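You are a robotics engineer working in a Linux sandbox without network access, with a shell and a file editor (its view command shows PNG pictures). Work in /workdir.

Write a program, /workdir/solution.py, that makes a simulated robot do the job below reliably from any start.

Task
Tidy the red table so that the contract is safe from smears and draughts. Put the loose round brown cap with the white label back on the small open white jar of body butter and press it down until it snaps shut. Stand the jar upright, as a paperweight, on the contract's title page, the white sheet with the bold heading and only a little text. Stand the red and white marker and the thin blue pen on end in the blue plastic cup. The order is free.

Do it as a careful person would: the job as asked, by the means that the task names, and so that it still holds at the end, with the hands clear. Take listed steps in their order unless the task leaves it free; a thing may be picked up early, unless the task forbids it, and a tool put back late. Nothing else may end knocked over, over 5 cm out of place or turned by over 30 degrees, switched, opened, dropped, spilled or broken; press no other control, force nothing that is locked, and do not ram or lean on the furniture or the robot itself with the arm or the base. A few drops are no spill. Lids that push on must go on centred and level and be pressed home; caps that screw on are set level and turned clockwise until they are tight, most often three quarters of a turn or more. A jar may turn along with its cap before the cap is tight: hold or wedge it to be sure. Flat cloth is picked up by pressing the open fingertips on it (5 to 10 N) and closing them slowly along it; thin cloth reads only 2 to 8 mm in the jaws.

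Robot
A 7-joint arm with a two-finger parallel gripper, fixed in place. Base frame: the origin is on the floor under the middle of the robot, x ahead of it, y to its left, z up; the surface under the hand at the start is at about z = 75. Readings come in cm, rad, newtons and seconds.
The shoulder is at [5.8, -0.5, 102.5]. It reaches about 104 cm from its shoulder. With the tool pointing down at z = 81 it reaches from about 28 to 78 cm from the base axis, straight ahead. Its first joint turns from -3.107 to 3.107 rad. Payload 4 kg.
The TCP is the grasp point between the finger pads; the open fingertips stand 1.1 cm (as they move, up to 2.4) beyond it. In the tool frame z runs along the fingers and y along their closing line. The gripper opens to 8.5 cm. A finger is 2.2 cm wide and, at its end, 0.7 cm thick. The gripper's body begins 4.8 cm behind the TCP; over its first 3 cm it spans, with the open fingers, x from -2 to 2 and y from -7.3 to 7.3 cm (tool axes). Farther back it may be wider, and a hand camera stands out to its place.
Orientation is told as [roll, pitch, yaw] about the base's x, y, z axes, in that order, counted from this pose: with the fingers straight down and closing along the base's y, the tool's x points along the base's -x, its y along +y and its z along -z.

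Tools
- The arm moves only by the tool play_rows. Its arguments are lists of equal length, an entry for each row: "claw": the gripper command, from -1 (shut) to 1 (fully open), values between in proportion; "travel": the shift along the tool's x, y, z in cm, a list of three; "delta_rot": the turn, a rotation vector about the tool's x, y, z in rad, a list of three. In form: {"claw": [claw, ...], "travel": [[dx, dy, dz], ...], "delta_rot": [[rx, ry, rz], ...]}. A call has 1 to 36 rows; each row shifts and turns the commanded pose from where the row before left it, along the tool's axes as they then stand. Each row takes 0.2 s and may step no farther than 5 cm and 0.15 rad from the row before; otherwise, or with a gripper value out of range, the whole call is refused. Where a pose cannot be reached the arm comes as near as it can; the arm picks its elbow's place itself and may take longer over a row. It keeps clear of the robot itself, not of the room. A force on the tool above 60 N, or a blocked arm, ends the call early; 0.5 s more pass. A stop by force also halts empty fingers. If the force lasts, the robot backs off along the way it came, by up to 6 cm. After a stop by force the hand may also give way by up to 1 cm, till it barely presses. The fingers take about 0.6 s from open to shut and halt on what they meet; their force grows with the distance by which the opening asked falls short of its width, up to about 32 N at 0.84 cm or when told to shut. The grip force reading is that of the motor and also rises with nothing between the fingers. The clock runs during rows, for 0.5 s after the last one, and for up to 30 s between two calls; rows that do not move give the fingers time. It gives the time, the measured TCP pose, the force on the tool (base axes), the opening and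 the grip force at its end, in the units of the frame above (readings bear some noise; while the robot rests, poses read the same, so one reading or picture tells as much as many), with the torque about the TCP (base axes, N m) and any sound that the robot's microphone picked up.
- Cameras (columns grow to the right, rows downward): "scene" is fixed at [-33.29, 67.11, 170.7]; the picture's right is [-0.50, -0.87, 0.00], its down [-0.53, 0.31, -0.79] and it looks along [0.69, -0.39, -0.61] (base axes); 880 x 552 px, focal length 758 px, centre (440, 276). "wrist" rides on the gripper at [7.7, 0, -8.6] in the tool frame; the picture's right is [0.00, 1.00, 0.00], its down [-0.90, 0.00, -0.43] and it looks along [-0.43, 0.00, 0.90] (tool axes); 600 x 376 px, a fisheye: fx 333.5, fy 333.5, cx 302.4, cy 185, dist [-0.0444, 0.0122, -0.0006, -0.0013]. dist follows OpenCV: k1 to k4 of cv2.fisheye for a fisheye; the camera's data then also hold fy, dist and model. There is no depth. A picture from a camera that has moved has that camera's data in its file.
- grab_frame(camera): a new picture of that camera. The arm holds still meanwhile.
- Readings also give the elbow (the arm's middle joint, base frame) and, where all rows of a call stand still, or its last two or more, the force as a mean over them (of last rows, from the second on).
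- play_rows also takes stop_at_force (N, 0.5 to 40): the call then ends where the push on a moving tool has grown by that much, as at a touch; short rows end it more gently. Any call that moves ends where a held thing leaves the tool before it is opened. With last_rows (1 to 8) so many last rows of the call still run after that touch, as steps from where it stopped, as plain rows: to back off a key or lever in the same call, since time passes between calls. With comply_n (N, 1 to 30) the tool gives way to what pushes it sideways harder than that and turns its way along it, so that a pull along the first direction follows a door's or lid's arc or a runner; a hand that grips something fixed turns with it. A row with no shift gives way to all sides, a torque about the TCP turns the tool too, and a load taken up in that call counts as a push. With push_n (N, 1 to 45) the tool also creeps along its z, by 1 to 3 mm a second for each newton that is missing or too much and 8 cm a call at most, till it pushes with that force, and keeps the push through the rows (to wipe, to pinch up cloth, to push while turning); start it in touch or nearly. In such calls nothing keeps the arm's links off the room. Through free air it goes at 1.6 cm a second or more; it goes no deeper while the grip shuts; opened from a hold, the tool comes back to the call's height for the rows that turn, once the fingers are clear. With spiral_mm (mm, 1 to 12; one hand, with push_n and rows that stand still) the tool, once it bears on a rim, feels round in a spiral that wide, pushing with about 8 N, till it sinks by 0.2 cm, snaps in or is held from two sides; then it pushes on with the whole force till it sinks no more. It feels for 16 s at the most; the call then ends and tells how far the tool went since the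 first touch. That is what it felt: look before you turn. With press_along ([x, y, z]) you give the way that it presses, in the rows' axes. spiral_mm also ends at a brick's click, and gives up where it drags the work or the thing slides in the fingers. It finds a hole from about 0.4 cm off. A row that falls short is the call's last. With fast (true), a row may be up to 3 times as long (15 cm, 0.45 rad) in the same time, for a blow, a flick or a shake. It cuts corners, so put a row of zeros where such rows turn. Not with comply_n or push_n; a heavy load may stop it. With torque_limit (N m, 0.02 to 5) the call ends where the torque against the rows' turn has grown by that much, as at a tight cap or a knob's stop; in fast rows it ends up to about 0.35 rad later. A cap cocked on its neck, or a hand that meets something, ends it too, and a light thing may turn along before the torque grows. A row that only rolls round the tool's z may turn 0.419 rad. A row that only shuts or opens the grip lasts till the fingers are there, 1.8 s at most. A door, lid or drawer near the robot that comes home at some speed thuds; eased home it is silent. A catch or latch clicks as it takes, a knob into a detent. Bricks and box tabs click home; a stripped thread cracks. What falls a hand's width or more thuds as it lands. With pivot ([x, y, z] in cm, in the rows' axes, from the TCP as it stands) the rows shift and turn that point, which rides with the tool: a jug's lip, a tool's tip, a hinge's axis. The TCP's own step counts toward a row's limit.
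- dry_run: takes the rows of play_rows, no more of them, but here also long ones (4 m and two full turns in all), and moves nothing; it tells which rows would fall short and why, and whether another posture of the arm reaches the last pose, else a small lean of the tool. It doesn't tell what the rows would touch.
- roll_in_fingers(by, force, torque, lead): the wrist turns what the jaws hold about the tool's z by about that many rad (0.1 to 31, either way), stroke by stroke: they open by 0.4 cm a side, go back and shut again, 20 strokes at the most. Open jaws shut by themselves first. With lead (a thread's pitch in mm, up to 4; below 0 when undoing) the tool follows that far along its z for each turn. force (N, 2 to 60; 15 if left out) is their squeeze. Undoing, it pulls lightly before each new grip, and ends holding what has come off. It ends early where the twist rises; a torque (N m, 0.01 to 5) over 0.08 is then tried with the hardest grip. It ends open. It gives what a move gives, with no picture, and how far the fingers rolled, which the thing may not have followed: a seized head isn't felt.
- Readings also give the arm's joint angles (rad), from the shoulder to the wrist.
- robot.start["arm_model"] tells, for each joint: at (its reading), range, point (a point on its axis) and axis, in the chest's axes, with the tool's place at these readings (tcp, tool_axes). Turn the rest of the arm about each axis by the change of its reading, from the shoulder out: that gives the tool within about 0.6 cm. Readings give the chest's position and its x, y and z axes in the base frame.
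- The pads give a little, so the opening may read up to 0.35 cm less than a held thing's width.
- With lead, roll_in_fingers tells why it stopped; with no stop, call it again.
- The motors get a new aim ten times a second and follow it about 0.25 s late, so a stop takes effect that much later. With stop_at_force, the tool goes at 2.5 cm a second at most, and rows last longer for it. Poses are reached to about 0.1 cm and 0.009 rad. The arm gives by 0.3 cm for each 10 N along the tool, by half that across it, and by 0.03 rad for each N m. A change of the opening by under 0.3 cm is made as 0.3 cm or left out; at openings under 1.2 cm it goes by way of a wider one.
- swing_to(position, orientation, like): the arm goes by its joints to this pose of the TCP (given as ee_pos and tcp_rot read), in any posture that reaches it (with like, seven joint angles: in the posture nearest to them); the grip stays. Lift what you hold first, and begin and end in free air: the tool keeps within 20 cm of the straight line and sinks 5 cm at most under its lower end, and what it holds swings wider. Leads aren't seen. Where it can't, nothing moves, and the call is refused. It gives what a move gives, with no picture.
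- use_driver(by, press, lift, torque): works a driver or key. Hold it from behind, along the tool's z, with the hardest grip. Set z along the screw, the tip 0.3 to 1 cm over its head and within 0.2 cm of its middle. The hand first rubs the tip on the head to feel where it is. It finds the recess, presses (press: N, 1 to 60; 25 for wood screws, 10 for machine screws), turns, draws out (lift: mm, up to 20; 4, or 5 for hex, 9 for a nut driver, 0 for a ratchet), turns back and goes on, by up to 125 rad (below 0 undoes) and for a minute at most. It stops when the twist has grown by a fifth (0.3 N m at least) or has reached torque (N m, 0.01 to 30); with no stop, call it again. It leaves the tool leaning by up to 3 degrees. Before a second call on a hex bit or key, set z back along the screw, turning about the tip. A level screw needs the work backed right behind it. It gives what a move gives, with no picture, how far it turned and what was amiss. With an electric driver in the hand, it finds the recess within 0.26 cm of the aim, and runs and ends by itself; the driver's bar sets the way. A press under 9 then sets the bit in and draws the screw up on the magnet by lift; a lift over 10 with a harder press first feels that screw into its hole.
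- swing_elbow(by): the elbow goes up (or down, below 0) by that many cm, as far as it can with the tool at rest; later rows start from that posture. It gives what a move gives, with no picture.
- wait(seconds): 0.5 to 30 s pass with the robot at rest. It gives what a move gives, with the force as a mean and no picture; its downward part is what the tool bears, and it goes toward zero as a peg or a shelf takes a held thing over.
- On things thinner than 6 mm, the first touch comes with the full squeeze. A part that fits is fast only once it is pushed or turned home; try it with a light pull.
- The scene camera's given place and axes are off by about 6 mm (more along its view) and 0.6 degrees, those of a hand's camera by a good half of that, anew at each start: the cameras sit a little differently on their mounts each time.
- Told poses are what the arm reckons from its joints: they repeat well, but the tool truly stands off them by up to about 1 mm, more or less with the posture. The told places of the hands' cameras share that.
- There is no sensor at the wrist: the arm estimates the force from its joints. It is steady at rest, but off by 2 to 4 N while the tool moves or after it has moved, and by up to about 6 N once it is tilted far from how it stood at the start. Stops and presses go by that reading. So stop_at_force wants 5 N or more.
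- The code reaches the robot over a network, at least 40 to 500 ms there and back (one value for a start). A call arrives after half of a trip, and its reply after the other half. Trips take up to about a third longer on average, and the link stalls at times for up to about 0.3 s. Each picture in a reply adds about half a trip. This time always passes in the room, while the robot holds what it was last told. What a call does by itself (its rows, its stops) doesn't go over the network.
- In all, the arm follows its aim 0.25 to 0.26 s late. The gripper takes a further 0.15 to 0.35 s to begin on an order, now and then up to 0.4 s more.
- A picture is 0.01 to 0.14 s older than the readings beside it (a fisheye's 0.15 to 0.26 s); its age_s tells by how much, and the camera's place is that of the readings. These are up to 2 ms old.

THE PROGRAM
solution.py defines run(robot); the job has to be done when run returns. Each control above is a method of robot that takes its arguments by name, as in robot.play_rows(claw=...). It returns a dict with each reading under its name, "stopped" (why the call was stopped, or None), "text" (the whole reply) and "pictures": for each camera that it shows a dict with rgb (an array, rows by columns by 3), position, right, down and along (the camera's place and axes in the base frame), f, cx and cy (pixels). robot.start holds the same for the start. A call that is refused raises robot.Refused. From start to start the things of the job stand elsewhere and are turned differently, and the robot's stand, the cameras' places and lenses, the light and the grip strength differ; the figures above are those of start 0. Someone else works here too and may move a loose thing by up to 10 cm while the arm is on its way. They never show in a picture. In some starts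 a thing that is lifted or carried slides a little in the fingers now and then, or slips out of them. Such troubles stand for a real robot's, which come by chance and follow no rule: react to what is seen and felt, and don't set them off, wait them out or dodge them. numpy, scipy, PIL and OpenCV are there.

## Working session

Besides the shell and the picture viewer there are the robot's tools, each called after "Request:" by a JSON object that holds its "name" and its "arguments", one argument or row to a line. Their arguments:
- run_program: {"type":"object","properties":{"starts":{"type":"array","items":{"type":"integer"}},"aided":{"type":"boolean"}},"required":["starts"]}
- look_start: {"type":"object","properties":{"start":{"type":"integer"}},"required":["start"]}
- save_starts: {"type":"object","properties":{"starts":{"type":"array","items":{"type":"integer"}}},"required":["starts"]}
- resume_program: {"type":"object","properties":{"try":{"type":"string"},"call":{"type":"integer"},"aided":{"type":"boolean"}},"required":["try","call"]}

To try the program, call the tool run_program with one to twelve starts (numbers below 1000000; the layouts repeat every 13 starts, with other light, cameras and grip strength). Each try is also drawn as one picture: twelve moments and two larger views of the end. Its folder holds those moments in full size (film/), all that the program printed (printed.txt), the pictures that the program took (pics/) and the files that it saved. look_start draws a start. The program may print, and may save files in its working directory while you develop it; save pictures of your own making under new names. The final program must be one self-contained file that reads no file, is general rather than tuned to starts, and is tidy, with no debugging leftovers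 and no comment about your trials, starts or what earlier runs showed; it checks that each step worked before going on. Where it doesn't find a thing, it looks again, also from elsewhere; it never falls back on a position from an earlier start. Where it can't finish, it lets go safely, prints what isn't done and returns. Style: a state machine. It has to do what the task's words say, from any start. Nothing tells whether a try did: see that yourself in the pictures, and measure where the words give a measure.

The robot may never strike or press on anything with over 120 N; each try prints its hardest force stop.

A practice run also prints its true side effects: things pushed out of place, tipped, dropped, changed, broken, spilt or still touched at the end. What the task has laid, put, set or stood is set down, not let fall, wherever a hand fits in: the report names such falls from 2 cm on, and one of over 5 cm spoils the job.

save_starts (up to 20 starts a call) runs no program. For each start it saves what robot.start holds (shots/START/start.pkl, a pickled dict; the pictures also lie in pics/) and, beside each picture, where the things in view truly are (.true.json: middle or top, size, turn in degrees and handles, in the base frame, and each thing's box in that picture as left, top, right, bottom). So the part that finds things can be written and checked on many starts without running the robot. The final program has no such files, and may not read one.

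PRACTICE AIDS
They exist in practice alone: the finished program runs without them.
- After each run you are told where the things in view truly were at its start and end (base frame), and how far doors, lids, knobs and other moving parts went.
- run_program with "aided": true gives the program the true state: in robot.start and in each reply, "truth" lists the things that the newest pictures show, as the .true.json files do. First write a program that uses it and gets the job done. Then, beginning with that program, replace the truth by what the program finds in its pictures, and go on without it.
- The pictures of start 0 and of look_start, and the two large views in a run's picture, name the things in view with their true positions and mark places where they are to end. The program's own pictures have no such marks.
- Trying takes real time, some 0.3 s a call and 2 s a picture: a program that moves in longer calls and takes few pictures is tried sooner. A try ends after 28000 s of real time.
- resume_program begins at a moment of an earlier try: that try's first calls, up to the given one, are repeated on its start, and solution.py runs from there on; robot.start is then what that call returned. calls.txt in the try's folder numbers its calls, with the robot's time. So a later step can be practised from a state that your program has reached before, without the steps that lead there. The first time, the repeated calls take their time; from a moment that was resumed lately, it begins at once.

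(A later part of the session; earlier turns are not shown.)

View /workdir/pics/m.png

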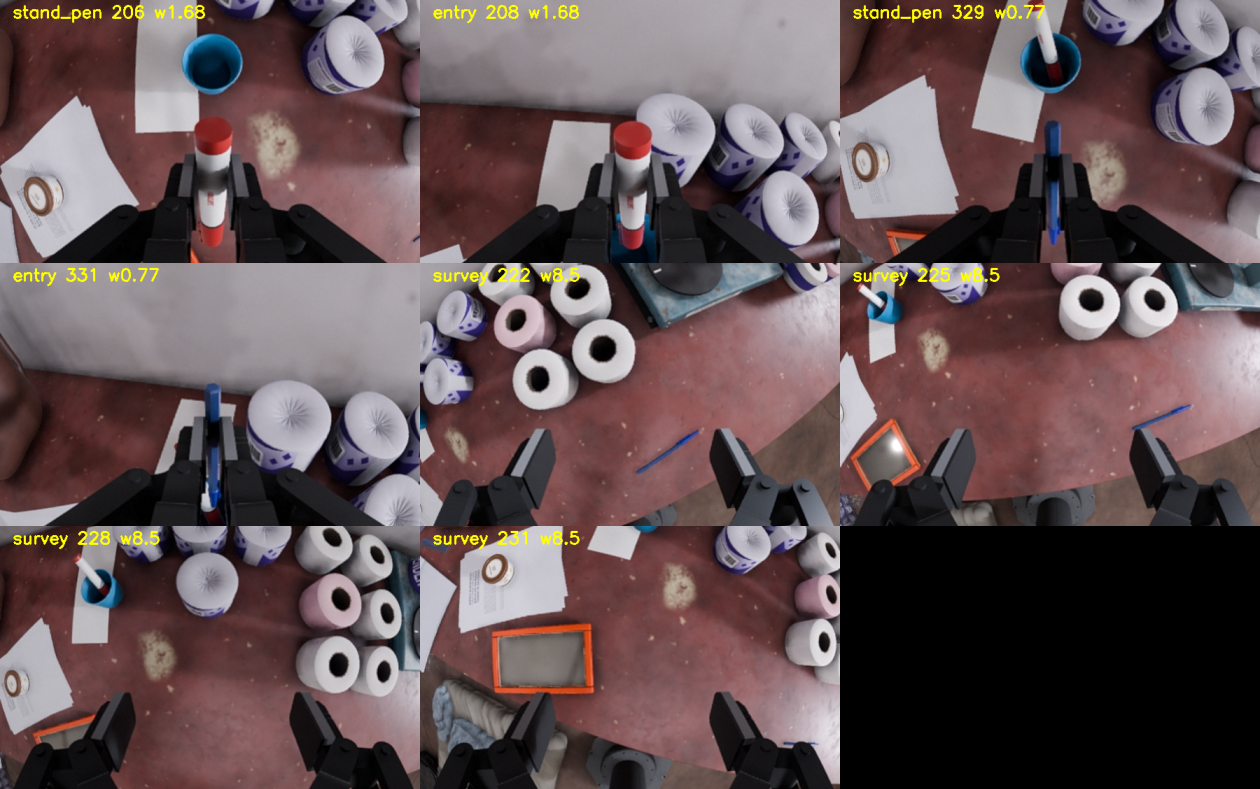

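```bash
cd /workdir; cat src/a_head.py src/b_view.py
```

```text
"""Tidy the red table: cap the jar, stand it on the title page, stand both pens in the cup.

The program is a state machine.  It surveys the table with the wrist camera, picks the next
thing that is not done, does it, and surveys again, so that every step is checked by sight.
Lengths are in cm, angles in rad and places in the base frame unless a name says otherwise.
"""
import copy
import itertools
from collections import Counter, namedtuple
from enum import Enum, auto

import cv2
import numpy as np
from scipy import ndimage
from scipy.optimize import least_squares
from scipy.sparse import coo_matrix
from scipy.sparse.csgraph import dijkstra
from scipy.spatial import cKDTree
from scipy.spatial.transform import Rotation

TABLE = 75.0
UP = np.array([0.0, 0.0, 1.0])
POINTING_DOWN = np.diag([-1.0, 1.0, -1.0])
CAMERA_IN_TOOL = np.array([7.7, 0.0, -8.6])
CAMERA_LEAN = 0.44                  # the tool's lean at which the wrist camera looks straight down
FULL_OPEN = 8.53
WORK_AREA = (20.0, 104.0, -66.0, 84.0)

CAP_RADIUS, CAP_HEIGHT, LABEL_RADIUS = 3.6, 0.92, 2.2
JAR_RADIUS, JAR_HEIGHT, SHUT_JAR_HEIGHT = 3.2, 4.9, 5.3
CUP_RADIUS, CUP_HEIGHT, CUP_FLOOR = 3.6, 7.5, 0.85
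CUP_MOUTH, CUP_FLOOR_RADIUS = 3.3, 2.55
PAGE_WIDTH, PAGE_LENGTH = 21.0, 29.7
PenSize = namedtuple("PenSize", "length radius band")   # band: its white or blue part, from the cap's end
PENS = {"marker": PenSize(13.6, 0.9, (4.8, 12.75)), "pen": PenSize(15.5, 0.42, (0.0, 15.5))}


class Trouble(Exception):
    """A step did not go as it should."""


# ---------------------------------------------------------------------------------- geometry

def unit(v):
    v = np.asarray(v, float)
    return v / np.linalg.norm(v, axis=-1, keepdims=True)


def turn(rotvec):
    return Rotation.from_rotvec(rotvec).as_matrix()


def rotvec_of(matrix):
    return Rotation.from_matrix(matrix).as_rotvec()


def turn_between(a, b):
    return float(np.linalg.norm(rotvec_of(a.T @ b)))


def about(axis, angle):
    """Rotation matrices about the base's x (0), y (1) or z (2)."""
    angle = np.asarray(angle, float)
    i, j = (axis + 1) % 3, (axis + 2) % 3
    m = np.zeros(angle.shape + (3, 3))
    m[..., axis, axis] = 1.0
    m[..., i, i] = m[..., j, j] = np.cos(angle)
    m[..., j, i], m[..., i, j] = np.sin(angle), -np.sin(angle)
    return m


def apply(matrix, v):
    return np.einsum("...ij,...j->...i", matrix, v)


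def heading(azimuth):
    return np.stack([np.cos(azimuth), np.sin(azimuth), np.zeros_like(azimuth, float)], -1)


def azimuth_of(v):
    return np.arctan2(v[..., 1], v[..., 0])


def wrap(angle):
    return (angle + np.pi) % (2 * np.pi) - np.pi


def tool_axes(azimuth, lean=0.0):
    """The tool with its camera toward `azimuth` and its fingers leaning that way by `lean`."""
    return about(2, np.add(azimuth, np.pi)) @ about(1, lean) @ POINTING_DOWN


def combinations(*choices):
    return [column.ravel() for column in np.meshgrid(*choices, indexing="ij")]


def at_height(place, height):
    return np.array([place[0], place[1], TABLE + height])


def gap_between(a, b):
    return float(np.hypot(a[0] - b[0], a[1] - b[1]))


def circle(centre, radius, count=48):
    return centre + radius * heading(np.arange(count) * 2 * np.pi / count)


def finger_reach(opening):
    """How far the fingertips stand beyond the TCP."""
    return np.interp(opening, [0, 2, 4, 6.4, 7.2, 8.5], [2.4, 2.4, 2.25, 1.83, 1.56, 1.08])


def finger_balls(opening):
    """The fingers and their links as balls: rows of x, y, z, radius in the tool frame."""
    half, tip = opening / 2, finger_reach(opening)
    pads = [(x, half + 0.55, tip - z, 0.65) for x in (-0.5, 0.5) for z in (0.65, 1.6, 2.6, 3.6)]
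    joint = np.array([half + 2.5, tip - 4.9])
    knuckle = np.array([5.4 + 0.12 * opening, -6.6 - 0.025 * opening ** 2])
    links = [(x, *(joint + (knuckle - joint) * s), 1.0) for x in (-0.6, 0.6) for s in (0, 0.33, 0.67, 1)]
    inner = [(x, half + 1.0, tip - 4.6, 0.95) for x in (-1.0, 1.0)]
    side = np.array(pads + links + inner)
    return np.vstack([side, side * [1, -1, 1, 1]])


def hand_balls(opening):
    """The whole hand with its cameras and the wrist as balls."""
    body = [(0, -2, -7, 2.4), (0, 2, -7, 2.4), (8.2, 0, -9.8, 1.9), (5, 0, -11.3, 1.2),
            (-4.3, 0, -9.5, 1.8), (-4.3, 0, -11, 1.8)]
    body += [(5.7, y, -15.2, 2.2) for y in (-3, 0, 3)]
    body += [(0, 0, z, 4.2) for z in (-12.5, -16, -20, -24, -28, -31)]
    return np.vstack([finger_balls(opening), body])


class Arm:
    """Closed-form kinematics of the shoulder-elbow-wrist arm, for judging and choosing postures."""

    SWIVELS = np.radians([0, 15, -15, 30, -30, 45, -45])

    def __init__(self, start):
        model = start["arm_model"]
        points = np.array(model["point"]) + start["chest position"]
        tcp = np.array(model["tcp"]) + start["chest position"]
        self.shoulder = np.array([points[0][0], points[0][1], points[1][2]])
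        self.upper, self.fore, self.hand = np.linalg.norm(np.diff([*points[1::2], tcp], axis=0), axis=1)
        self.limits = np.array(model["range"])

    def azimuth(self, place):
        return azimuth_of(np.asarray(place) - self.shoulder)

    def pose(self, q):
        q = np.moveaxis(q, -1, 0)
        upper = about(2, q[0]) @ about(1, q[1])
        fore = upper @ about(2, -q[2]) @ about(1, q[3])
        axes = fore @ about(2, -q[4]) @ about(1, q[5]) @ about(2, np.pi - q[6])
        return self.shoulder + self.upper * upper[..., 2] + self.fore * fore[..., 2] + self.hand * axes[..., 2], axes

    def joints(self, place, axes, swivel):
        """Joint angles with the elbow up and swung aside by `swivel`, and their room to the limits."""
        line = place - self.hand * axes[..., 2] - self.shoulder
        span = np.linalg.norm(line, axis=-1)
        along = line / span[..., None]
        side = unit(np.cross(UP, along))
        lift = np.cos(swivel) * np.cross(along, side) + np.sin(swivel) * side
        spread = np.clip((self.upper ** 2 + span ** 2 - self.fore ** 2) / (2 * self.upper * span), -1, 1)
        upper = spread[..., None] * along + np.sqrt(1 - spread ** 2)[..., None] * lift
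        forward = np.sign((upper[..., :2] * along[..., :2]).sum(-1))
        q1 = azimuth_of(upper * forward[..., None])
        q2 = forward * np.arccos(upper[..., 2])
        frame = about(2, q1) @ about(1, q2)
        fore = apply(frame.swapaxes(-1, -2), unit(line - self.upper * upper))
        q3, q4 = -azimuth_of(fore), np.arccos(np.clip(fore[..., 2], -1, 1))
        frame = frame @ about(2, -q3) @ about(1, q4)
        wrist = frame.swapaxes(-1, -2) @ axes @ np.diag([-1.0, -1.0, 1.0])
        bend = np.where(wrist[..., 0, 2] < 0, -1.0, 1.0)
        q5 = -np.arctan2(bend * wrist[..., 1, 2], bend * wrist[..., 0, 2])
        q6 = bend * np.arccos(np.clip(wrist[..., 2, 2], -1, 1))
        q7 = -np.arctan2(bend * wrist[..., 2, 1], -bend * wrist[..., 2, 0])
        q = np.stack([q1, q2, q3, q4, q5, q6, q7], -1)
        room = np.minimum(q - self.limits[:, 0], self.limits[:, 1] - q)
        room[..., 3] = np.minimum(room[..., 3], (self.upper + self.fore - 0.3 - span) / 8)
        return q, room.min(-1)

    def choices(self, place, axes):
        """Postures for several swivels, and their merit: the room to the limits, less a bit for swivel."""
        postures, rooms = zip(*(self.joints(place, axes, swivel) for swivel in self.SWIVELS))
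        return postures, [np.minimum(room, 0.5) - 0.15 * abs(swivel) for room, swivel in zip(rooms, self.SWIVELS)]

    def posture(self, place, axes):
        postures, merits = self.choices(place, axes)
        return postures[int(np.argmax(merits))]

    def room(self, place, axes):
        """Room to the joint limits, 0.5 at most; below zero the pose is out of reach."""
        return np.max(self.choices(place, axes)[1], axis=0)

    def drawn_in(self, place, axes):
        """The place, brought toward the shoulder as far as the arm's length asks for."""
        line = place - self.hand * axes[:, 2] - self.shoulder
        most = np.sqrt((self.upper + self.fore - 1.5) ** 2 - line[2] ** 2)
        return place - heading(azimuth_of(line)) * max(0.0, np.hypot(*line[:2]) - most)

# ---------------------------------------------------------------------------------- pictures

Optics = namedtuple("Optics", "mount white", defaults=(np.zeros(6), np.ones(3)))


class Grid:
    """Square cells on a level plane; rows run along x and columns along y."""

    def __init__(self, area, step):
        self.step, self.corner = step, np.array([area[0], area[2]])
        self.x, self.y = np.meshgrid(np.arange(area[0], area[1], step), np.arange(area[2], area[3], step),
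                                     indexing="ij")

    @classmethod
    def around(cls, place, reach, step):
        return cls((place[0] - reach, place[0] + reach, place[1] - reach, place[1] + reach), step)

    def points(self, height):
        return np.dstack([self.x, self.y, np.full_like(self.x, TABLE + height)])

    def place(self, cell):
        return self.corner + np.asarray(cell) * self.step

    def cell(self, place):
        return (np.asarray(place)[..., :2] - self.corner) / self.step


class View:
    """A wrist camera picture with its fisheye model and its colour layers."""

    def __init__(self, picture, opening, optics):
        self.told_place = np.array(picture["position"], float)
        self.told_axes = np.column_stack([picture[k] for k in ("right", "down", "along")])
        self.focal = np.array([picture["f"], picture.get("fy", picture["f"])])
        self.centre = np.array([picture["cx"], picture["cy"]])
        self.lens = np.append(np.array(picture["dist"])[::-1], 1.0)
        self.rgb = cv2.GaussianBlur(picture["rgb"].astype(np.float32), (0, 0), 0.7)
        self.open_sight = self.beside_fingers(opening)
        self.remount(optics.mount)
        self.recolour(optics.white)

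    def remount(self, mount):
        """Correct the told pose by the mount's error: a shift and a turn in the camera's axes."""
        self.place = self.told_place + self.told_axes @ mount[:3]
        self.axes = self.told_axes @ turn(mount[3:6])

    def recolour(self, white):
        red, green, blue = cv2.split((self.rgb / white).astype(np.float32))
        level = np.maximum(red, np.maximum(green, blue)) + 12
        self.layers = {"red": (red - np.maximum(green, blue)) / level, "yellow": (green - blue) / level,
                       "blue": (blue - red) / level, "cyan": (green - red) / level,
                       "pale": np.log(np.minimum(red, np.minimum(green, blue)) + 25)}

    def beside_fingers(self, opening):
        mask = np.ones(self.rgb.shape[:2], np.float32)
        camera = np.array([[0, 1, 0], [-np.cos(CAMERA_LEAN), 0, -np.sin(CAMERA_LEAN)],
                           [-np.sin(CAMERA_LEAN), 0, np.cos(CAMERA_LEAN)]])
        for *ball, radius in finger_balls(opening):
            local = camera @ (ball - CAMERA_IN_TOOL)
            size = self.focal[0] * (radius + 0.55) / np.linalg.norm(local)
            cv2.circle(mask, tuple(int(c) for c in self.image_of(local)), int(size), 0, -1)
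        return mask

    def hide(self, outline):
        """Take what lies within these points out of sight."""
        cv2.fillConvexPoly(self.open_sight, cv2.convexHull(self.pixels(outline).astype(np.int32)), 0)

    def image_of(self, local):
        off = np.hypot(local[..., 0], local[..., 1]) + 1e-9
        angle = np.minimum(np.arctan2(off, local[..., 2]), 1.4)
        return self.centre + self.focal * local[..., :2] * (angle * np.polyval(self.lens, angle ** 2) / off)[..., None]

    def pixels(self, points):
        return self.image_of((points - self.place) @ self.axes)

    def rays(self, pixels):
        flat = (pixels - self.centre) / self.focal
        bent = np.linalg.norm(flat, axis=-1) + 1e-9
        angle = bent
        for _ in range(5):
            angle = bent / np.polyval(self.lens, angle ** 2)
        return np.concatenate([flat * (np.sin(angle) / bent)[..., None], np.cos(angle)[..., None]], -1) @ self.axes.T

    def onto(self, pixels, height):
        """Where the pixels' rays meet the level plane `height` above the table."""
        rays = self.rays(pixels)
        return self.place + rays * ((TABLE + height - self.place[2]) / np.minimum(rays[..., 2], -0.02))[..., None]

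    @staticmethod
    def read(layer, pixels):
        flat = pixels.astype(np.float32).reshape(-1, pixels.shape[-2], 2)
        values = cv2.remap(layer.astype(np.float32), flat, None, cv2.INTER_LINEAR)
        return values.reshape(pixels.shape[:-1] + layer.shape[2:])

    def sees(self, pixels):
        return self.read(self.open_sight, pixels) > 0.99

    def bare_table(self):
        """Wide areas that are about as red and as dark as the reddest table nearby, small specks included."""
        red, yellow, pale = (self.layers[name] for name in ("red", "yellow", "pale"))
        reddish = (red > 0.13) & (red < 0.52) & (np.abs(yellow) < 0.15) & (self.open_sight > 0)
        reddish &= np.abs(yellow - np.median(yellow[reddish] if reddish.any() else 0.0)) < 0.06
        weight = reddish * np.exp(12 * np.clip(red, 0, 0.42)) + 1e-6
        total, usual_red, usual_pale = (cv2.GaussianBlur(weight * layer, (0, 0), 28) for layer in (1, red, pale))
        areas = ndimage.label(reddish & (red > usual_red / total - 0.09) & (pale < usual_pale / total + 0.3))[0]
        bare = (areas > 0) & (np.bincount(areas.ravel())[areas] > 2000)
        return cv2.morphologyEx(bare.astype(np.uint8), cv2.MORPH_CLOSE, np.ones((5, 5), np.uint8))


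def peaks(score, least, spacing):
    """Cells where the score is locally highest, best first."""
    cells = np.argwhere((score > least) & (score == ndimage.maximum_filter(score, spacing)))
    return cells[np.argsort(-score[tuple(cells.T)])]


def table_specks(view):
    """Pixels of the small light specks in the table's paint."""
    grid = Grid((25, 90, -45, 45), 0.12)
    pixels = view.pixels(grid.points(0))
    green = np.log(view.read(view.rgb[..., 1], pixels) + 10)
    spot = cv2.GaussianBlur(green, (0, 0), 2.0) - cv2.GaussianBlur(green, (0, 0), 5.0)
    bare = view.read(view.bare_table() * view.open_sight, pixels)
    usable = (cv2.blur(bare, (27, 27)) > 0.93) & (ndimage.minimum_filter(view.sees(pixels), 27))
    cells = [c for c in peaks(spot, 0.025, 13) if usable[tuple(c)] and 0 < min(*c, *(spot.shape - c - 1))]
    exact = []
    for i, j in cells:
        lines = spot[i - 1:i + 2, j], spot[i, j - 1:j + 2]
        shift = [0.5 * (a - c) / min(a - 2 * b + c, -1e-9) for a, b, c in lines]
        exact.append(at_height(grid.place(np.add((i, j), shift)), 0))
    return view.pixels(np.reshape(exact, (-1, 3)))


def white_of(views):
    """The colour that white things have in these pictures."""
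    colours = np.concatenate([view.rgb[::3, ::3].reshape(-1, 3) for view in views])
    colours = colours[colours.max(1) < 245]
    white = np.median(colours[colours.min(1) > np.percentile(colours.min(1), 93)], axis=0)
    return white / white.mean()


def calibrate(views):
    """The camera's colour cast and its mount's error, the latter from making the specks agree."""
    white = white_of(views)
    for view in views:
        view.recolour(white)
    specks = [table_specks(view) for view in views]
    spread = np.array([0.3, 0.3, 0.3, 0.006, 0.006, 0.006])
    mount = np.zeros(6)

    def places(trial):
        for view in views:
            view.remount(trial)
        return [view.onto(pixels, 0)[:, :2] for view, pixels in zip(views, specks)]

    def misfit(trial, pairs):
        now = places(trial)
        return np.concatenate([(now[a][i] - now[b][j]).ravel() / 0.06 for a, i, b, j in pairs] + [trial / spread])

    for tolerance in (1.6, 0.6, 0.25):
        now, pairs = places(mount), []
        for a, b in itertools.combinations(range(len(views)), 2):
            if len(now[a]) and len(now[b]):
                distance, nearest = cKDTree(now[b]).query(now[a])
                pairs.append((a, np.flatnonzero(distance < tolerance), b, nearest[distance < tolerance]))
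        mount = least_squares(misfit, mount, args=(pairs,), x_scale=spread, loss="soft_l1").x
    for view in views:
        view.remount(mount)
    return Optics(mount, white)
```

```bash
cd /workdir; cat src/c_find.py src/d_clutter.py
```

```text
# ---------------------------------------------------------------------------------- finding things

# A sign says that a colour layer is higher in one zone of a thing than in each of some others (or
# than nothing).  It counts 0 where the difference is `none` and 1 where it is `full`.
Sign = namedtuple("Sign", "layer zone others none full")
Pattern = namedtuple("Pattern", "height angle_step sure signs")
Find = namedtuple("Find", "place angle score")


def rings(*radii, count=16):
    return np.vstack([circle(0.0, radius, count) for radius in radii])


def quarters(radius):
    return list(circle(0.0, radius, 24).reshape(4, 6, 3))


def strip(start, end, *sides, count=7):
    return np.array([(along, side, 0.0) for along in np.linspace(start, end, count) for side in sides])


def page_sides(margin):
    along, across = PAGE_LENGTH / 2 + margin, PAGE_WIDTH / 2 + margin
    return [strip(-12, 12, -across), strip(-12, 12, across), strip(along, along, -7, -2, 2, 7, count=1),
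            strip(-along, -along, -7, -2, 2, 7, count=1)]


def flanks(start, end, side):
    return [strip(start, end, -side, count=4), strip(start, end, side, count=4)]


MARKER_BODY, MARKER_CAP = strip(-5.5, 1.5, -0.5, 0.5), strip(2.5, 6.4, -0.5, 0.5, count=4)
HEADING = strip(8.2, 11.4, -3.6, -1.8, 0, 1.8, 3.6, count=5)
CAP_SIGNS = [Sign("pale", rings(1.3, 1.95), quarters(2.55), 0.1, 0.6),
             Sign("yellow", rings(1.3, 1.95), quarters(2.9), -0.01, -0.11),
             Sign("yellow", rings(2.6, 3.2), [rings(4.0)], 0.0, 0.11)]
PATTERNS = {
    "cap": Pattern(CAP_HEIGHT, None, 0.45, CAP_SIGNS),
    "shut jar": Pattern(SHUT_JAR_HEIGHT, None, 0.45, CAP_SIGNS),
    "open jar": Pattern(JAR_HEIGHT, None, 0.65, [
        Sign("red", rings(1.2, 2.2, 2.9), [rings(3.55, count=24)], -0.02, -0.18),
        Sign("pale", rings(2.95, count=24), [rings(3.5, count=24)], 0.1, 0.45),
        Sign("yellow", rings(1.0, 2.0), [rings(3.0, count=24)], -0.01, 0.04),
        Sign("yellow", rings(1.0, 2.0), [], 0.02, 0.07),
        Sign("red", rings(0.8, 1.8, 2.9), [], 0.1, 0.04)]),
    "cup": Pattern(CUP_HEIGHT, None, 0.6, [
        Sign("blue", rings(2.6, 3.25), [rings(3.9, count=24)], 0.15, 0.7),
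        Sign("cyan", rings(2.6, 3.25), [], 0.15, 0.4)]),
    "marker": Pattern(0.9, 6, 0.8, [
        Sign("pale", MARKER_BODY, [MARKER_CAP], 0.4, 0.9),
        Sign("red", MARKER_CAP, flanks(2.5, 6.4, 1.5) + [strip(7.5, 7.9, -0.5, 0.5, count=2)], 0.04, 0.2),
        Sign("red", strip(-6.5, -6.3, -0.3, 0.3, count=2), [strip(-7.9, -7.5, -0.5, 0.5, count=2)], -0.03, 0.15),
        Sign("red", MARKER_CAP, [], 0.41, 0.56),
        Sign("pale", MARKER_BODY, flanks(-5.5, 1.5, 1.5), -0.3, 0.6),
        Sign("red", MARKER_BODY, [], 0.2, 0.03),
        Sign("blue", MARKER_BODY, [], 0.08, 0.0),
        Sign("yellow", MARKER_CAP, [], 0.17, 0.05)]),
    "pen": Pattern(0.45, 4, 0.55, [
        Sign("blue", strip(-7.3, -3.0, 0.0), flanks(-7.3, -3.0, 0.9), 0.05, 0.5),
        Sign("blue", strip(-2.4, 2.6, 0.0), flanks(-2.4, 2.6, 0.9), 0.05, 0.5),
        Sign("blue", strip(3.5, 7.3, 0.0), flanks(3.5, 7.3, 1.0), 0.05, 0.7),
        Sign("blue", strip(-7.4, 7.4, 0.0, count=2), [strip(-8.1, 8.1, 0.0, count=2)], -0.5, 0.5),
        Sign("blue", strip(3.6, 6.6, 0.0), [strip(-6.6, -3.6, 0.0)], -0.35, 0.3)]),
    "page": Pattern(0.1, 6, 0.75, [
        Sign("red", np.vstack(page_sides(-1.0)), page_sides(2.4), -0.03, -0.25),
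        Sign("pale", np.vstack(page_sides(-1.0)), page_sides(2.4), 0.15, 0.6),
        Sign("red", strip(-12, 13, -8, -4, 4, 8), [], 0.05, 0.0),
        Sign("blue", strip(-12, 13, -8, -4, 4, 8), [], 0.08, 0.02),
        Sign("pale", HEADING, [strip(8.2, 11.4, -6.0, 6.0, count=3), strip(12.6, 13.6, -3, 0, 3, count=2)],
             -0.005, -0.07),
        Sign("pale", HEADING, [strip(8.2, 11.4, -6.0, 6.0, count=3)], -0.25, -0.15)]),
}


class Mosaic:
    """The layers of several views laid on one level plane; each cell is the median of the views."""

    def __init__(self, views, grid, height):
        self.views, self.grid = views, grid
        self.pixels = [view.pixels(grid.points(height)) for view in views]
        self.seen = np.array([view.sees(pixels) for view, pixels in zip(views, self.pixels)])
        self.covered = self.seen.any(0).astype(np.float32)
        self.known = {}

    def layer(self, name):
        if name not in self.known:
            values = np.array([view.read(view.layers[name], px) for view, px in zip(self.views, self.pixels)])
            values = np.sort(np.where(self.seen, values, np.nan), axis=0)
            count = self.seen.sum(0)[None]
            middle = [np.take_along_axis(values, k, 0)[0] for k in ((count - 1) // 2, count // 2)]
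            self.known[name] = np.nan_to_num(sum(middle) / 2)
        return self.known[name]

    def mean(self, name, zone, angle, rim):
        """The layer's mean over the zone, turned by the angle, round every cell `rim` cells inside."""
        cells = np.rint(zone @ about(2, angle)[:2].T / self.grid.step).astype(int)
        total, count = (sum(layer[rim + i:i - rim, rim + j:j - rim] for i, j in cells)
                        for layer in (self.layer(name), self.covered))
        return total / np.where(count > 0.4 * len(cells), count, np.nan)


def best_match(views, pattern, area, step, angles):
    extent = max(np.linalg.norm(zone, axis=1).max() for sign in pattern.signs for zone in [sign.zone, *sign.others])
    rim = int(extent / step) + 2
    mosaic = Mosaic(views, Grid(np.add(area, np.array([-1, 1, -1, 1]) * rim * step), step), pattern.height)
    finds = []
    for angle in angles:
        score = 1.0
        for sign in pattern.signs:
            here = mosaic.mean(sign.layer, sign.zone, angle, rim)
            others = [mosaic.mean(sign.layer, zone, angle, rim) for zone in sign.others] or [0.0]
            worth = np.min([(here - other - sign.none) / (sign.full - sign.none) for other in others], axis=0)
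            score = score * np.tanh(np.fmax(worth, 0.0))
        cell = np.unravel_index(np.argmax(score), score.shape)
        place = at_height(mosaic.grid.place(np.add(cell, rim)), 0)
        finds.append(Find(place, angle, float(score[cell] ** (1 / len(pattern.signs)) / np.tanh(1.0))))
    return max(finds, key=lambda find: find.score)


def square(place, reach):
    return place[0] - reach, place[0] + reach, place[1] - reach, place[1] + reach


def search(views, name, area=WORK_AREA, height=None):
    """The best place for a thing within the area, however poor its score."""
    pattern = PATTERNS[name] if height is None else PATTERNS[name]._replace(height=height)
    step = np.radians(pattern.angle_step or 360)
    rough = best_match(views, pattern, area, 0.5 if name == "page" else 0.3, np.arange(0, 2 * np.pi - 0.01, step))
    angles = rough.angle + step * np.linspace(-1, 1, 9) if pattern.angle_step else [0.0]
    return best_match(views, pattern, square(rough.place, 1.0), 0.15 if name == "page" else 0.07, angles)


def find(views, name, area=WORK_AREA, height=None):
    found = search(views, name, area, height)
    return found if found.score > PATTERNS[name].sure else None


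def is_gone(view, name, found):
    """Whether red table shows where the thing's white or blue part was."""
    zone = {"marker": MARKER_BODY, "pen": strip(-7.0, 7.0, 0.0, count=15)}.get(name, rings(1.3, 1.8))
    pixels = view.pixels(at_height(found.place, PATTERNS[name].height) + zone @ about(2, found.angle).T)
    return (view.sees(pixels) & (view.read(view.layers["red"], pixels) > 0.13)).mean() > 0.25


Circle = namedtuple("Circle", "centre radius oval share")


def fit_circle(view, layer, centre, radius):
    """Fit the level circle at which the layer falls off outward; `share` of it lies on that edge."""
    spokes = circle(0.0, 1.0, 72)
    terms = np.column_stack([spokes[:, :2], np.ones(72), spokes[:, 0] ** 2 - spokes[:, 1] ** 2,
                             2 * spokes[:, 0] * spokes[:, 1]])
    for reach in (0.35, 0.2):
        offsets = np.linspace(-reach, reach, 51)
        pixels = view.pixels(centre + (radius + offsets)[:, None] * spokes[:, None])
        fall = -ndimage.gaussian_filter1d(view.read(layer, pixels), 0.05 * 25 / reach, order=1, mode="nearest")
        edge, strength = offsets[fall.argmax(1)], fall.max(1) * view.sees(pixels).all(1)
        clear = strength > max(0.25 * np.percentile(strength, 85), 1e-6)
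        if clear.sum() < 12:
            return Circle(centre, radius, 0.0, 0.0)
        fit = least_squares(lambda p: terms[clear, :3] @ p - edge[clear], np.zeros(3), loss="cauchy", f_scale=0.04).x
        centre, radius = centre + [*fit[:2], 0.0], radius + fit[2]
    misfit = (edge - terms[:, :3] @ fit)[clear]
    oval = np.linalg.norm(np.linalg.lstsq(terms[clear], misfit, rcond=None)[0][3:])
    return Circle(centre, radius, float(oval), float((np.abs(misfit) < 0.08).sum() / 72))


RIMS = {"cap": LABEL_RADIUS, "shut jar": LABEL_RADIUS, "open jar": JAR_RADIUS, "cup": CUP_RADIUS}


def rim_of(view, name, place, height=None):
    layer = view.layers["blue"] if name == "cup" else np.exp(view.layers["pale"])
    return fit_circle(view, layer, at_height(place, PATTERNS[name].height if height is None else height), RIMS[name])


Standing = namedtuple("Standing", "foot way score")
STANDING_SURE = 0.6


def ramp(layer, none, full):
    return np.clip((layer - none) / (full - none), 0, 1)


def pen_colour(view, name):
    """How much each pixel looks like this pen."""
    layers = view.layers
    if name == "pen":
        return ramp(layers["blue"], -0.05, 0.25) * ramp(layers["cyan"], 0.38, 0.25)
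    white = ramp(np.abs(layers["blue"]), 0.22, 0.1) * ramp(layers["pale"], 4.5, 4.9)
    return np.maximum(white, ramp(layers["red"], 0.4, 0.52))


def search_standing(views, name, cup):
    """The line from the cup's floor over its rim that shows this pen best."""
    size = PENS[name]
    feet = Grid(square(cup.place, 2.4), 0.4).points(CUP_FLOOR).reshape(-1, 3)
    feet = feet[np.linalg.norm((feet - cup.place)[:, :2], axis=1) < CUP_FLOOR_RADIUS - size.radius + 0.4]
    rests = at_height(cup.place, CUP_HEIGHT) + rings(*(CUP_MOUTH - size.radius - np.array([0.1, 0.5, 1.1])), count=60)
    feet, ways = np.repeat(feet, len(rests), axis=0), unit(rests - feet[:, None]).reshape(-1, 3)
    points = feet[:, None] + ways[:, None] * np.linspace(8.5, size.length - 0.6, 8)[:, None]
    scores = []
    for view in views:
        colour = pen_colour(view, name)
        aside = unit(np.cross(points - view.place, ways[:, None])) * (size.radius + 0.55)
        middle, left, right = (view.read(colour, view.pixels(points + k * aside)) for k in (0, -1, 1))
        scores.append((view.sees(view.pixels(points)) * (middle - (left + right) / 2)).mean(1))
    score = np.sort(scores, axis=0)[-4:].mean(0)
    best = np.argmax(score)
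    return Standing(feet[best], ways[best], float(score[best]))


def held_pen(view, name, place, axes, grip):
    """Where a held pen is in the tool frame, by the ends of its band: it may have swung or slid."""
    radius, thin = PENS[name].radius, name == "pen"
    colour = pen_colour(view, name) if thin else ramp(view.layers["red"], 0.35, 0.08)
    rise = 5 * ndimage.gaussian_filter(colour, 2.0, order=(1, 0))
    swing, slide = combinations(np.linspace(-0.5, 0.5, 201), np.linspace(-2.0, 2.0, 81))
    ways, _, far = np.moveaxis(about(1, grip.lean + swing), -1, 0)
    held_at = -grip.anchor[0] / np.cos(grip.lean)
    feet = grip.anchor + held_at * about(1, grip.lean)[:, 0] - ways * (held_at + slide)[:, None]
    ends = [feet + ways * along + far * radius * side for along, side in zip(PENS[name].band, (-0.6, 0.85) if thin else (-1, -1))]
    low, high = (view.read(rise, view.pixels(place + end @ axes.T)) for end in ends)
    score = np.sqrt((-low).clip(0) * high.clip(0)) - 0.4 * np.abs(swing) - 0.08 * np.abs(slide)
    best = np.argmax(score)
    return Standing(feet[best], ways[best], float(score[best]))

# ---------------------------------------------------------------------------------- obstacles

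FLOOR_PLAN = Grid(WORK_AREA, 0.6)
TALLEST = 12.0                      # how high loose things on the table are taken to reach


def posts_of(name, found):
    """A known thing as upright cylinders: rows of x, y, radius, lowest and highest height."""
    if name not in PENS:
        radius = {"open jar": JAR_RADIUS, "cup": CUP_RADIUS}.get(name, CAP_RADIUS)
        return np.array([(*found.place[:2], radius, -1.0, PATTERNS[name].height)])
    size = PENS[name]
    if isinstance(found, Standing):
        end, way = found.foot, found.way
    else:
        way = heading(found.angle)
        end = found.place + size.radius * UP - way * size.length / 2
    spots = end + np.outer(np.linspace(size.radius, size.length - size.radius, 14), way) - TABLE * UP
    return np.array([(x, y, size.radius, z - size.radius, z + size.radius) for x, y, z in spots])


def on_page(page, points, margin=0.0):
    local = np.abs((points - page.place) @ about(2, page.angle))
    return (local[..., 0] < PAGE_LENGTH / 2 + margin) & (local[..., 1] < PAGE_WIDTH / 2 + margin)


def table_edge(views):
    """The x at which the table begins."""
    redness = np.median(Mosaic(views, FLOOR_PLAN, 0).layer("red"), axis=1)[:len(FLOOR_PLAN.x) // 2]
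    return FLOOR_PLAN.x[np.argmax(redness[2:] - redness[:-2]) + 1, 0]


def carve(views, page, posts, table):
    """How high unknown things may stand: whatever a view sees bare table or the page through is free."""
    bare = [(view.bare_table() * view.open_sight).astype(np.float32) for view in views]

    def free(height):
        points, seen_through = FLOOR_PLAN.points(height), False
        for view, mask in zip(views, bare):
            pixels = view.pixels(points)
            seen_through = seen_through | (view.read(mask, pixels) > 0.5)
            if page:
                seen_through |= on_page(page, view.onto(pixels, 0), 2.5) & view.sees(pixels)
        return seen_through

    levels = np.arange(1.0, TALLEST + 0.5)
    filled = np.array([~free(level - 0.5) for level in levels])
    borne = np.cumsum(filled, axis=0) > 0.6 * levels[:, None, None]
    heights = ((filled & borne) * levels[:, None, None]).max(0)
    heights[~table] = 0
    for x, y, radius, *_ in itertools.chain(*posts.values()):
        heights[np.hypot(FLOOR_PLAN.x - x, FLOOR_PLAN.y - y) < radius + 0.9] = 0
    return ndimage.grey_opening(heights, 3)


class Clutter:
    """What the hand has to keep clear of: a map of heights, and the known things as cylinders."""

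    def __init__(self, heights, posts, table, ground):
        """`table` marks the cells over the table, `ground` those of them where a thing may be laid."""
        self.heights, self.posts, self.table, self.ground = heights, posts, table, ground
        solid = heights[..., None] > np.arange(TALLEST + 4) + 0.01
        spacing = (FLOOR_PLAN.step, FLOOR_PLAN.step, 1.0)
        self.field = np.where(solid, 0.4 - ndimage.distance_transform_edt(solid, spacing),
                              ndimage.distance_transform_edt(~solid, spacing) - 0.4)

    @classmethod
    def unseen(cls):
        nowhere = np.zeros(FLOOR_PLAN.x.shape, bool)
        return cls(np.full(FLOOR_PLAN.x.shape, TALLEST), {}, nowhere, nowhere)

    @classmethod
    def seen_in(cls, views, things):
        posts = {name: posts_of(name, found) for name, found in things.items() if name != "page"}
        page, table = things.get("page"), FLOOR_PLAN.x > table_edge(views)
        ground = table & ~on_page(page, FLOOR_PLAN.points(0), 2.5) if page else table
        return cls(carve(views, page, posts, table), posts, table, ground)

    def but(self, *names):
        """The same without these known things."""
        other = copy.copy(self)
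        other.posts = {name: posts for name, posts in self.posts.items() if name not in names}
        return other

    def distance(self, points):
        height = points[..., 2] - TABLE
        cells = np.concatenate([FLOOR_PLAN.cell(points), height[..., None]], -1)
        nearest = ndimage.map_coordinates(self.field, np.moveaxis(cells, -1, 0), order=1, mode="nearest")
        nearest += np.maximum(height - (self.field.shape[2] - 1), 0)
        for x, y, radius, low, high in itertools.chain(*self.posts.values()):
            out = np.hypot(points[..., 0] - x, points[..., 1] - y) - radius
            over = np.maximum(height - high, low - height)
            nearest = np.minimum(nearest, np.where((out > 0) & (over > 0), np.hypot(out, over), np.maximum(out, over)))
        return nearest

    def gaps(self, place, axes, balls, table=False):
        """The gap between each of the balls, carried to these poses, and the clutter."""
        centres = place[..., None, :] + balls[:, :3] @ axes.swapaxes(-1, -2)
        distance = self.distance(centres)
        return (np.minimum(distance, centres[..., 2] - TABLE) if table else distance) - balls[:, 3]

    def crowding(self, place, axes, balls):
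        gaps = self.gaps(place, axes, balls)
        return ((1.6 - gaps).clip(0) ** 2 + 12 * (0.7 - gaps).clip(0) ** 2).sum(-1)
```

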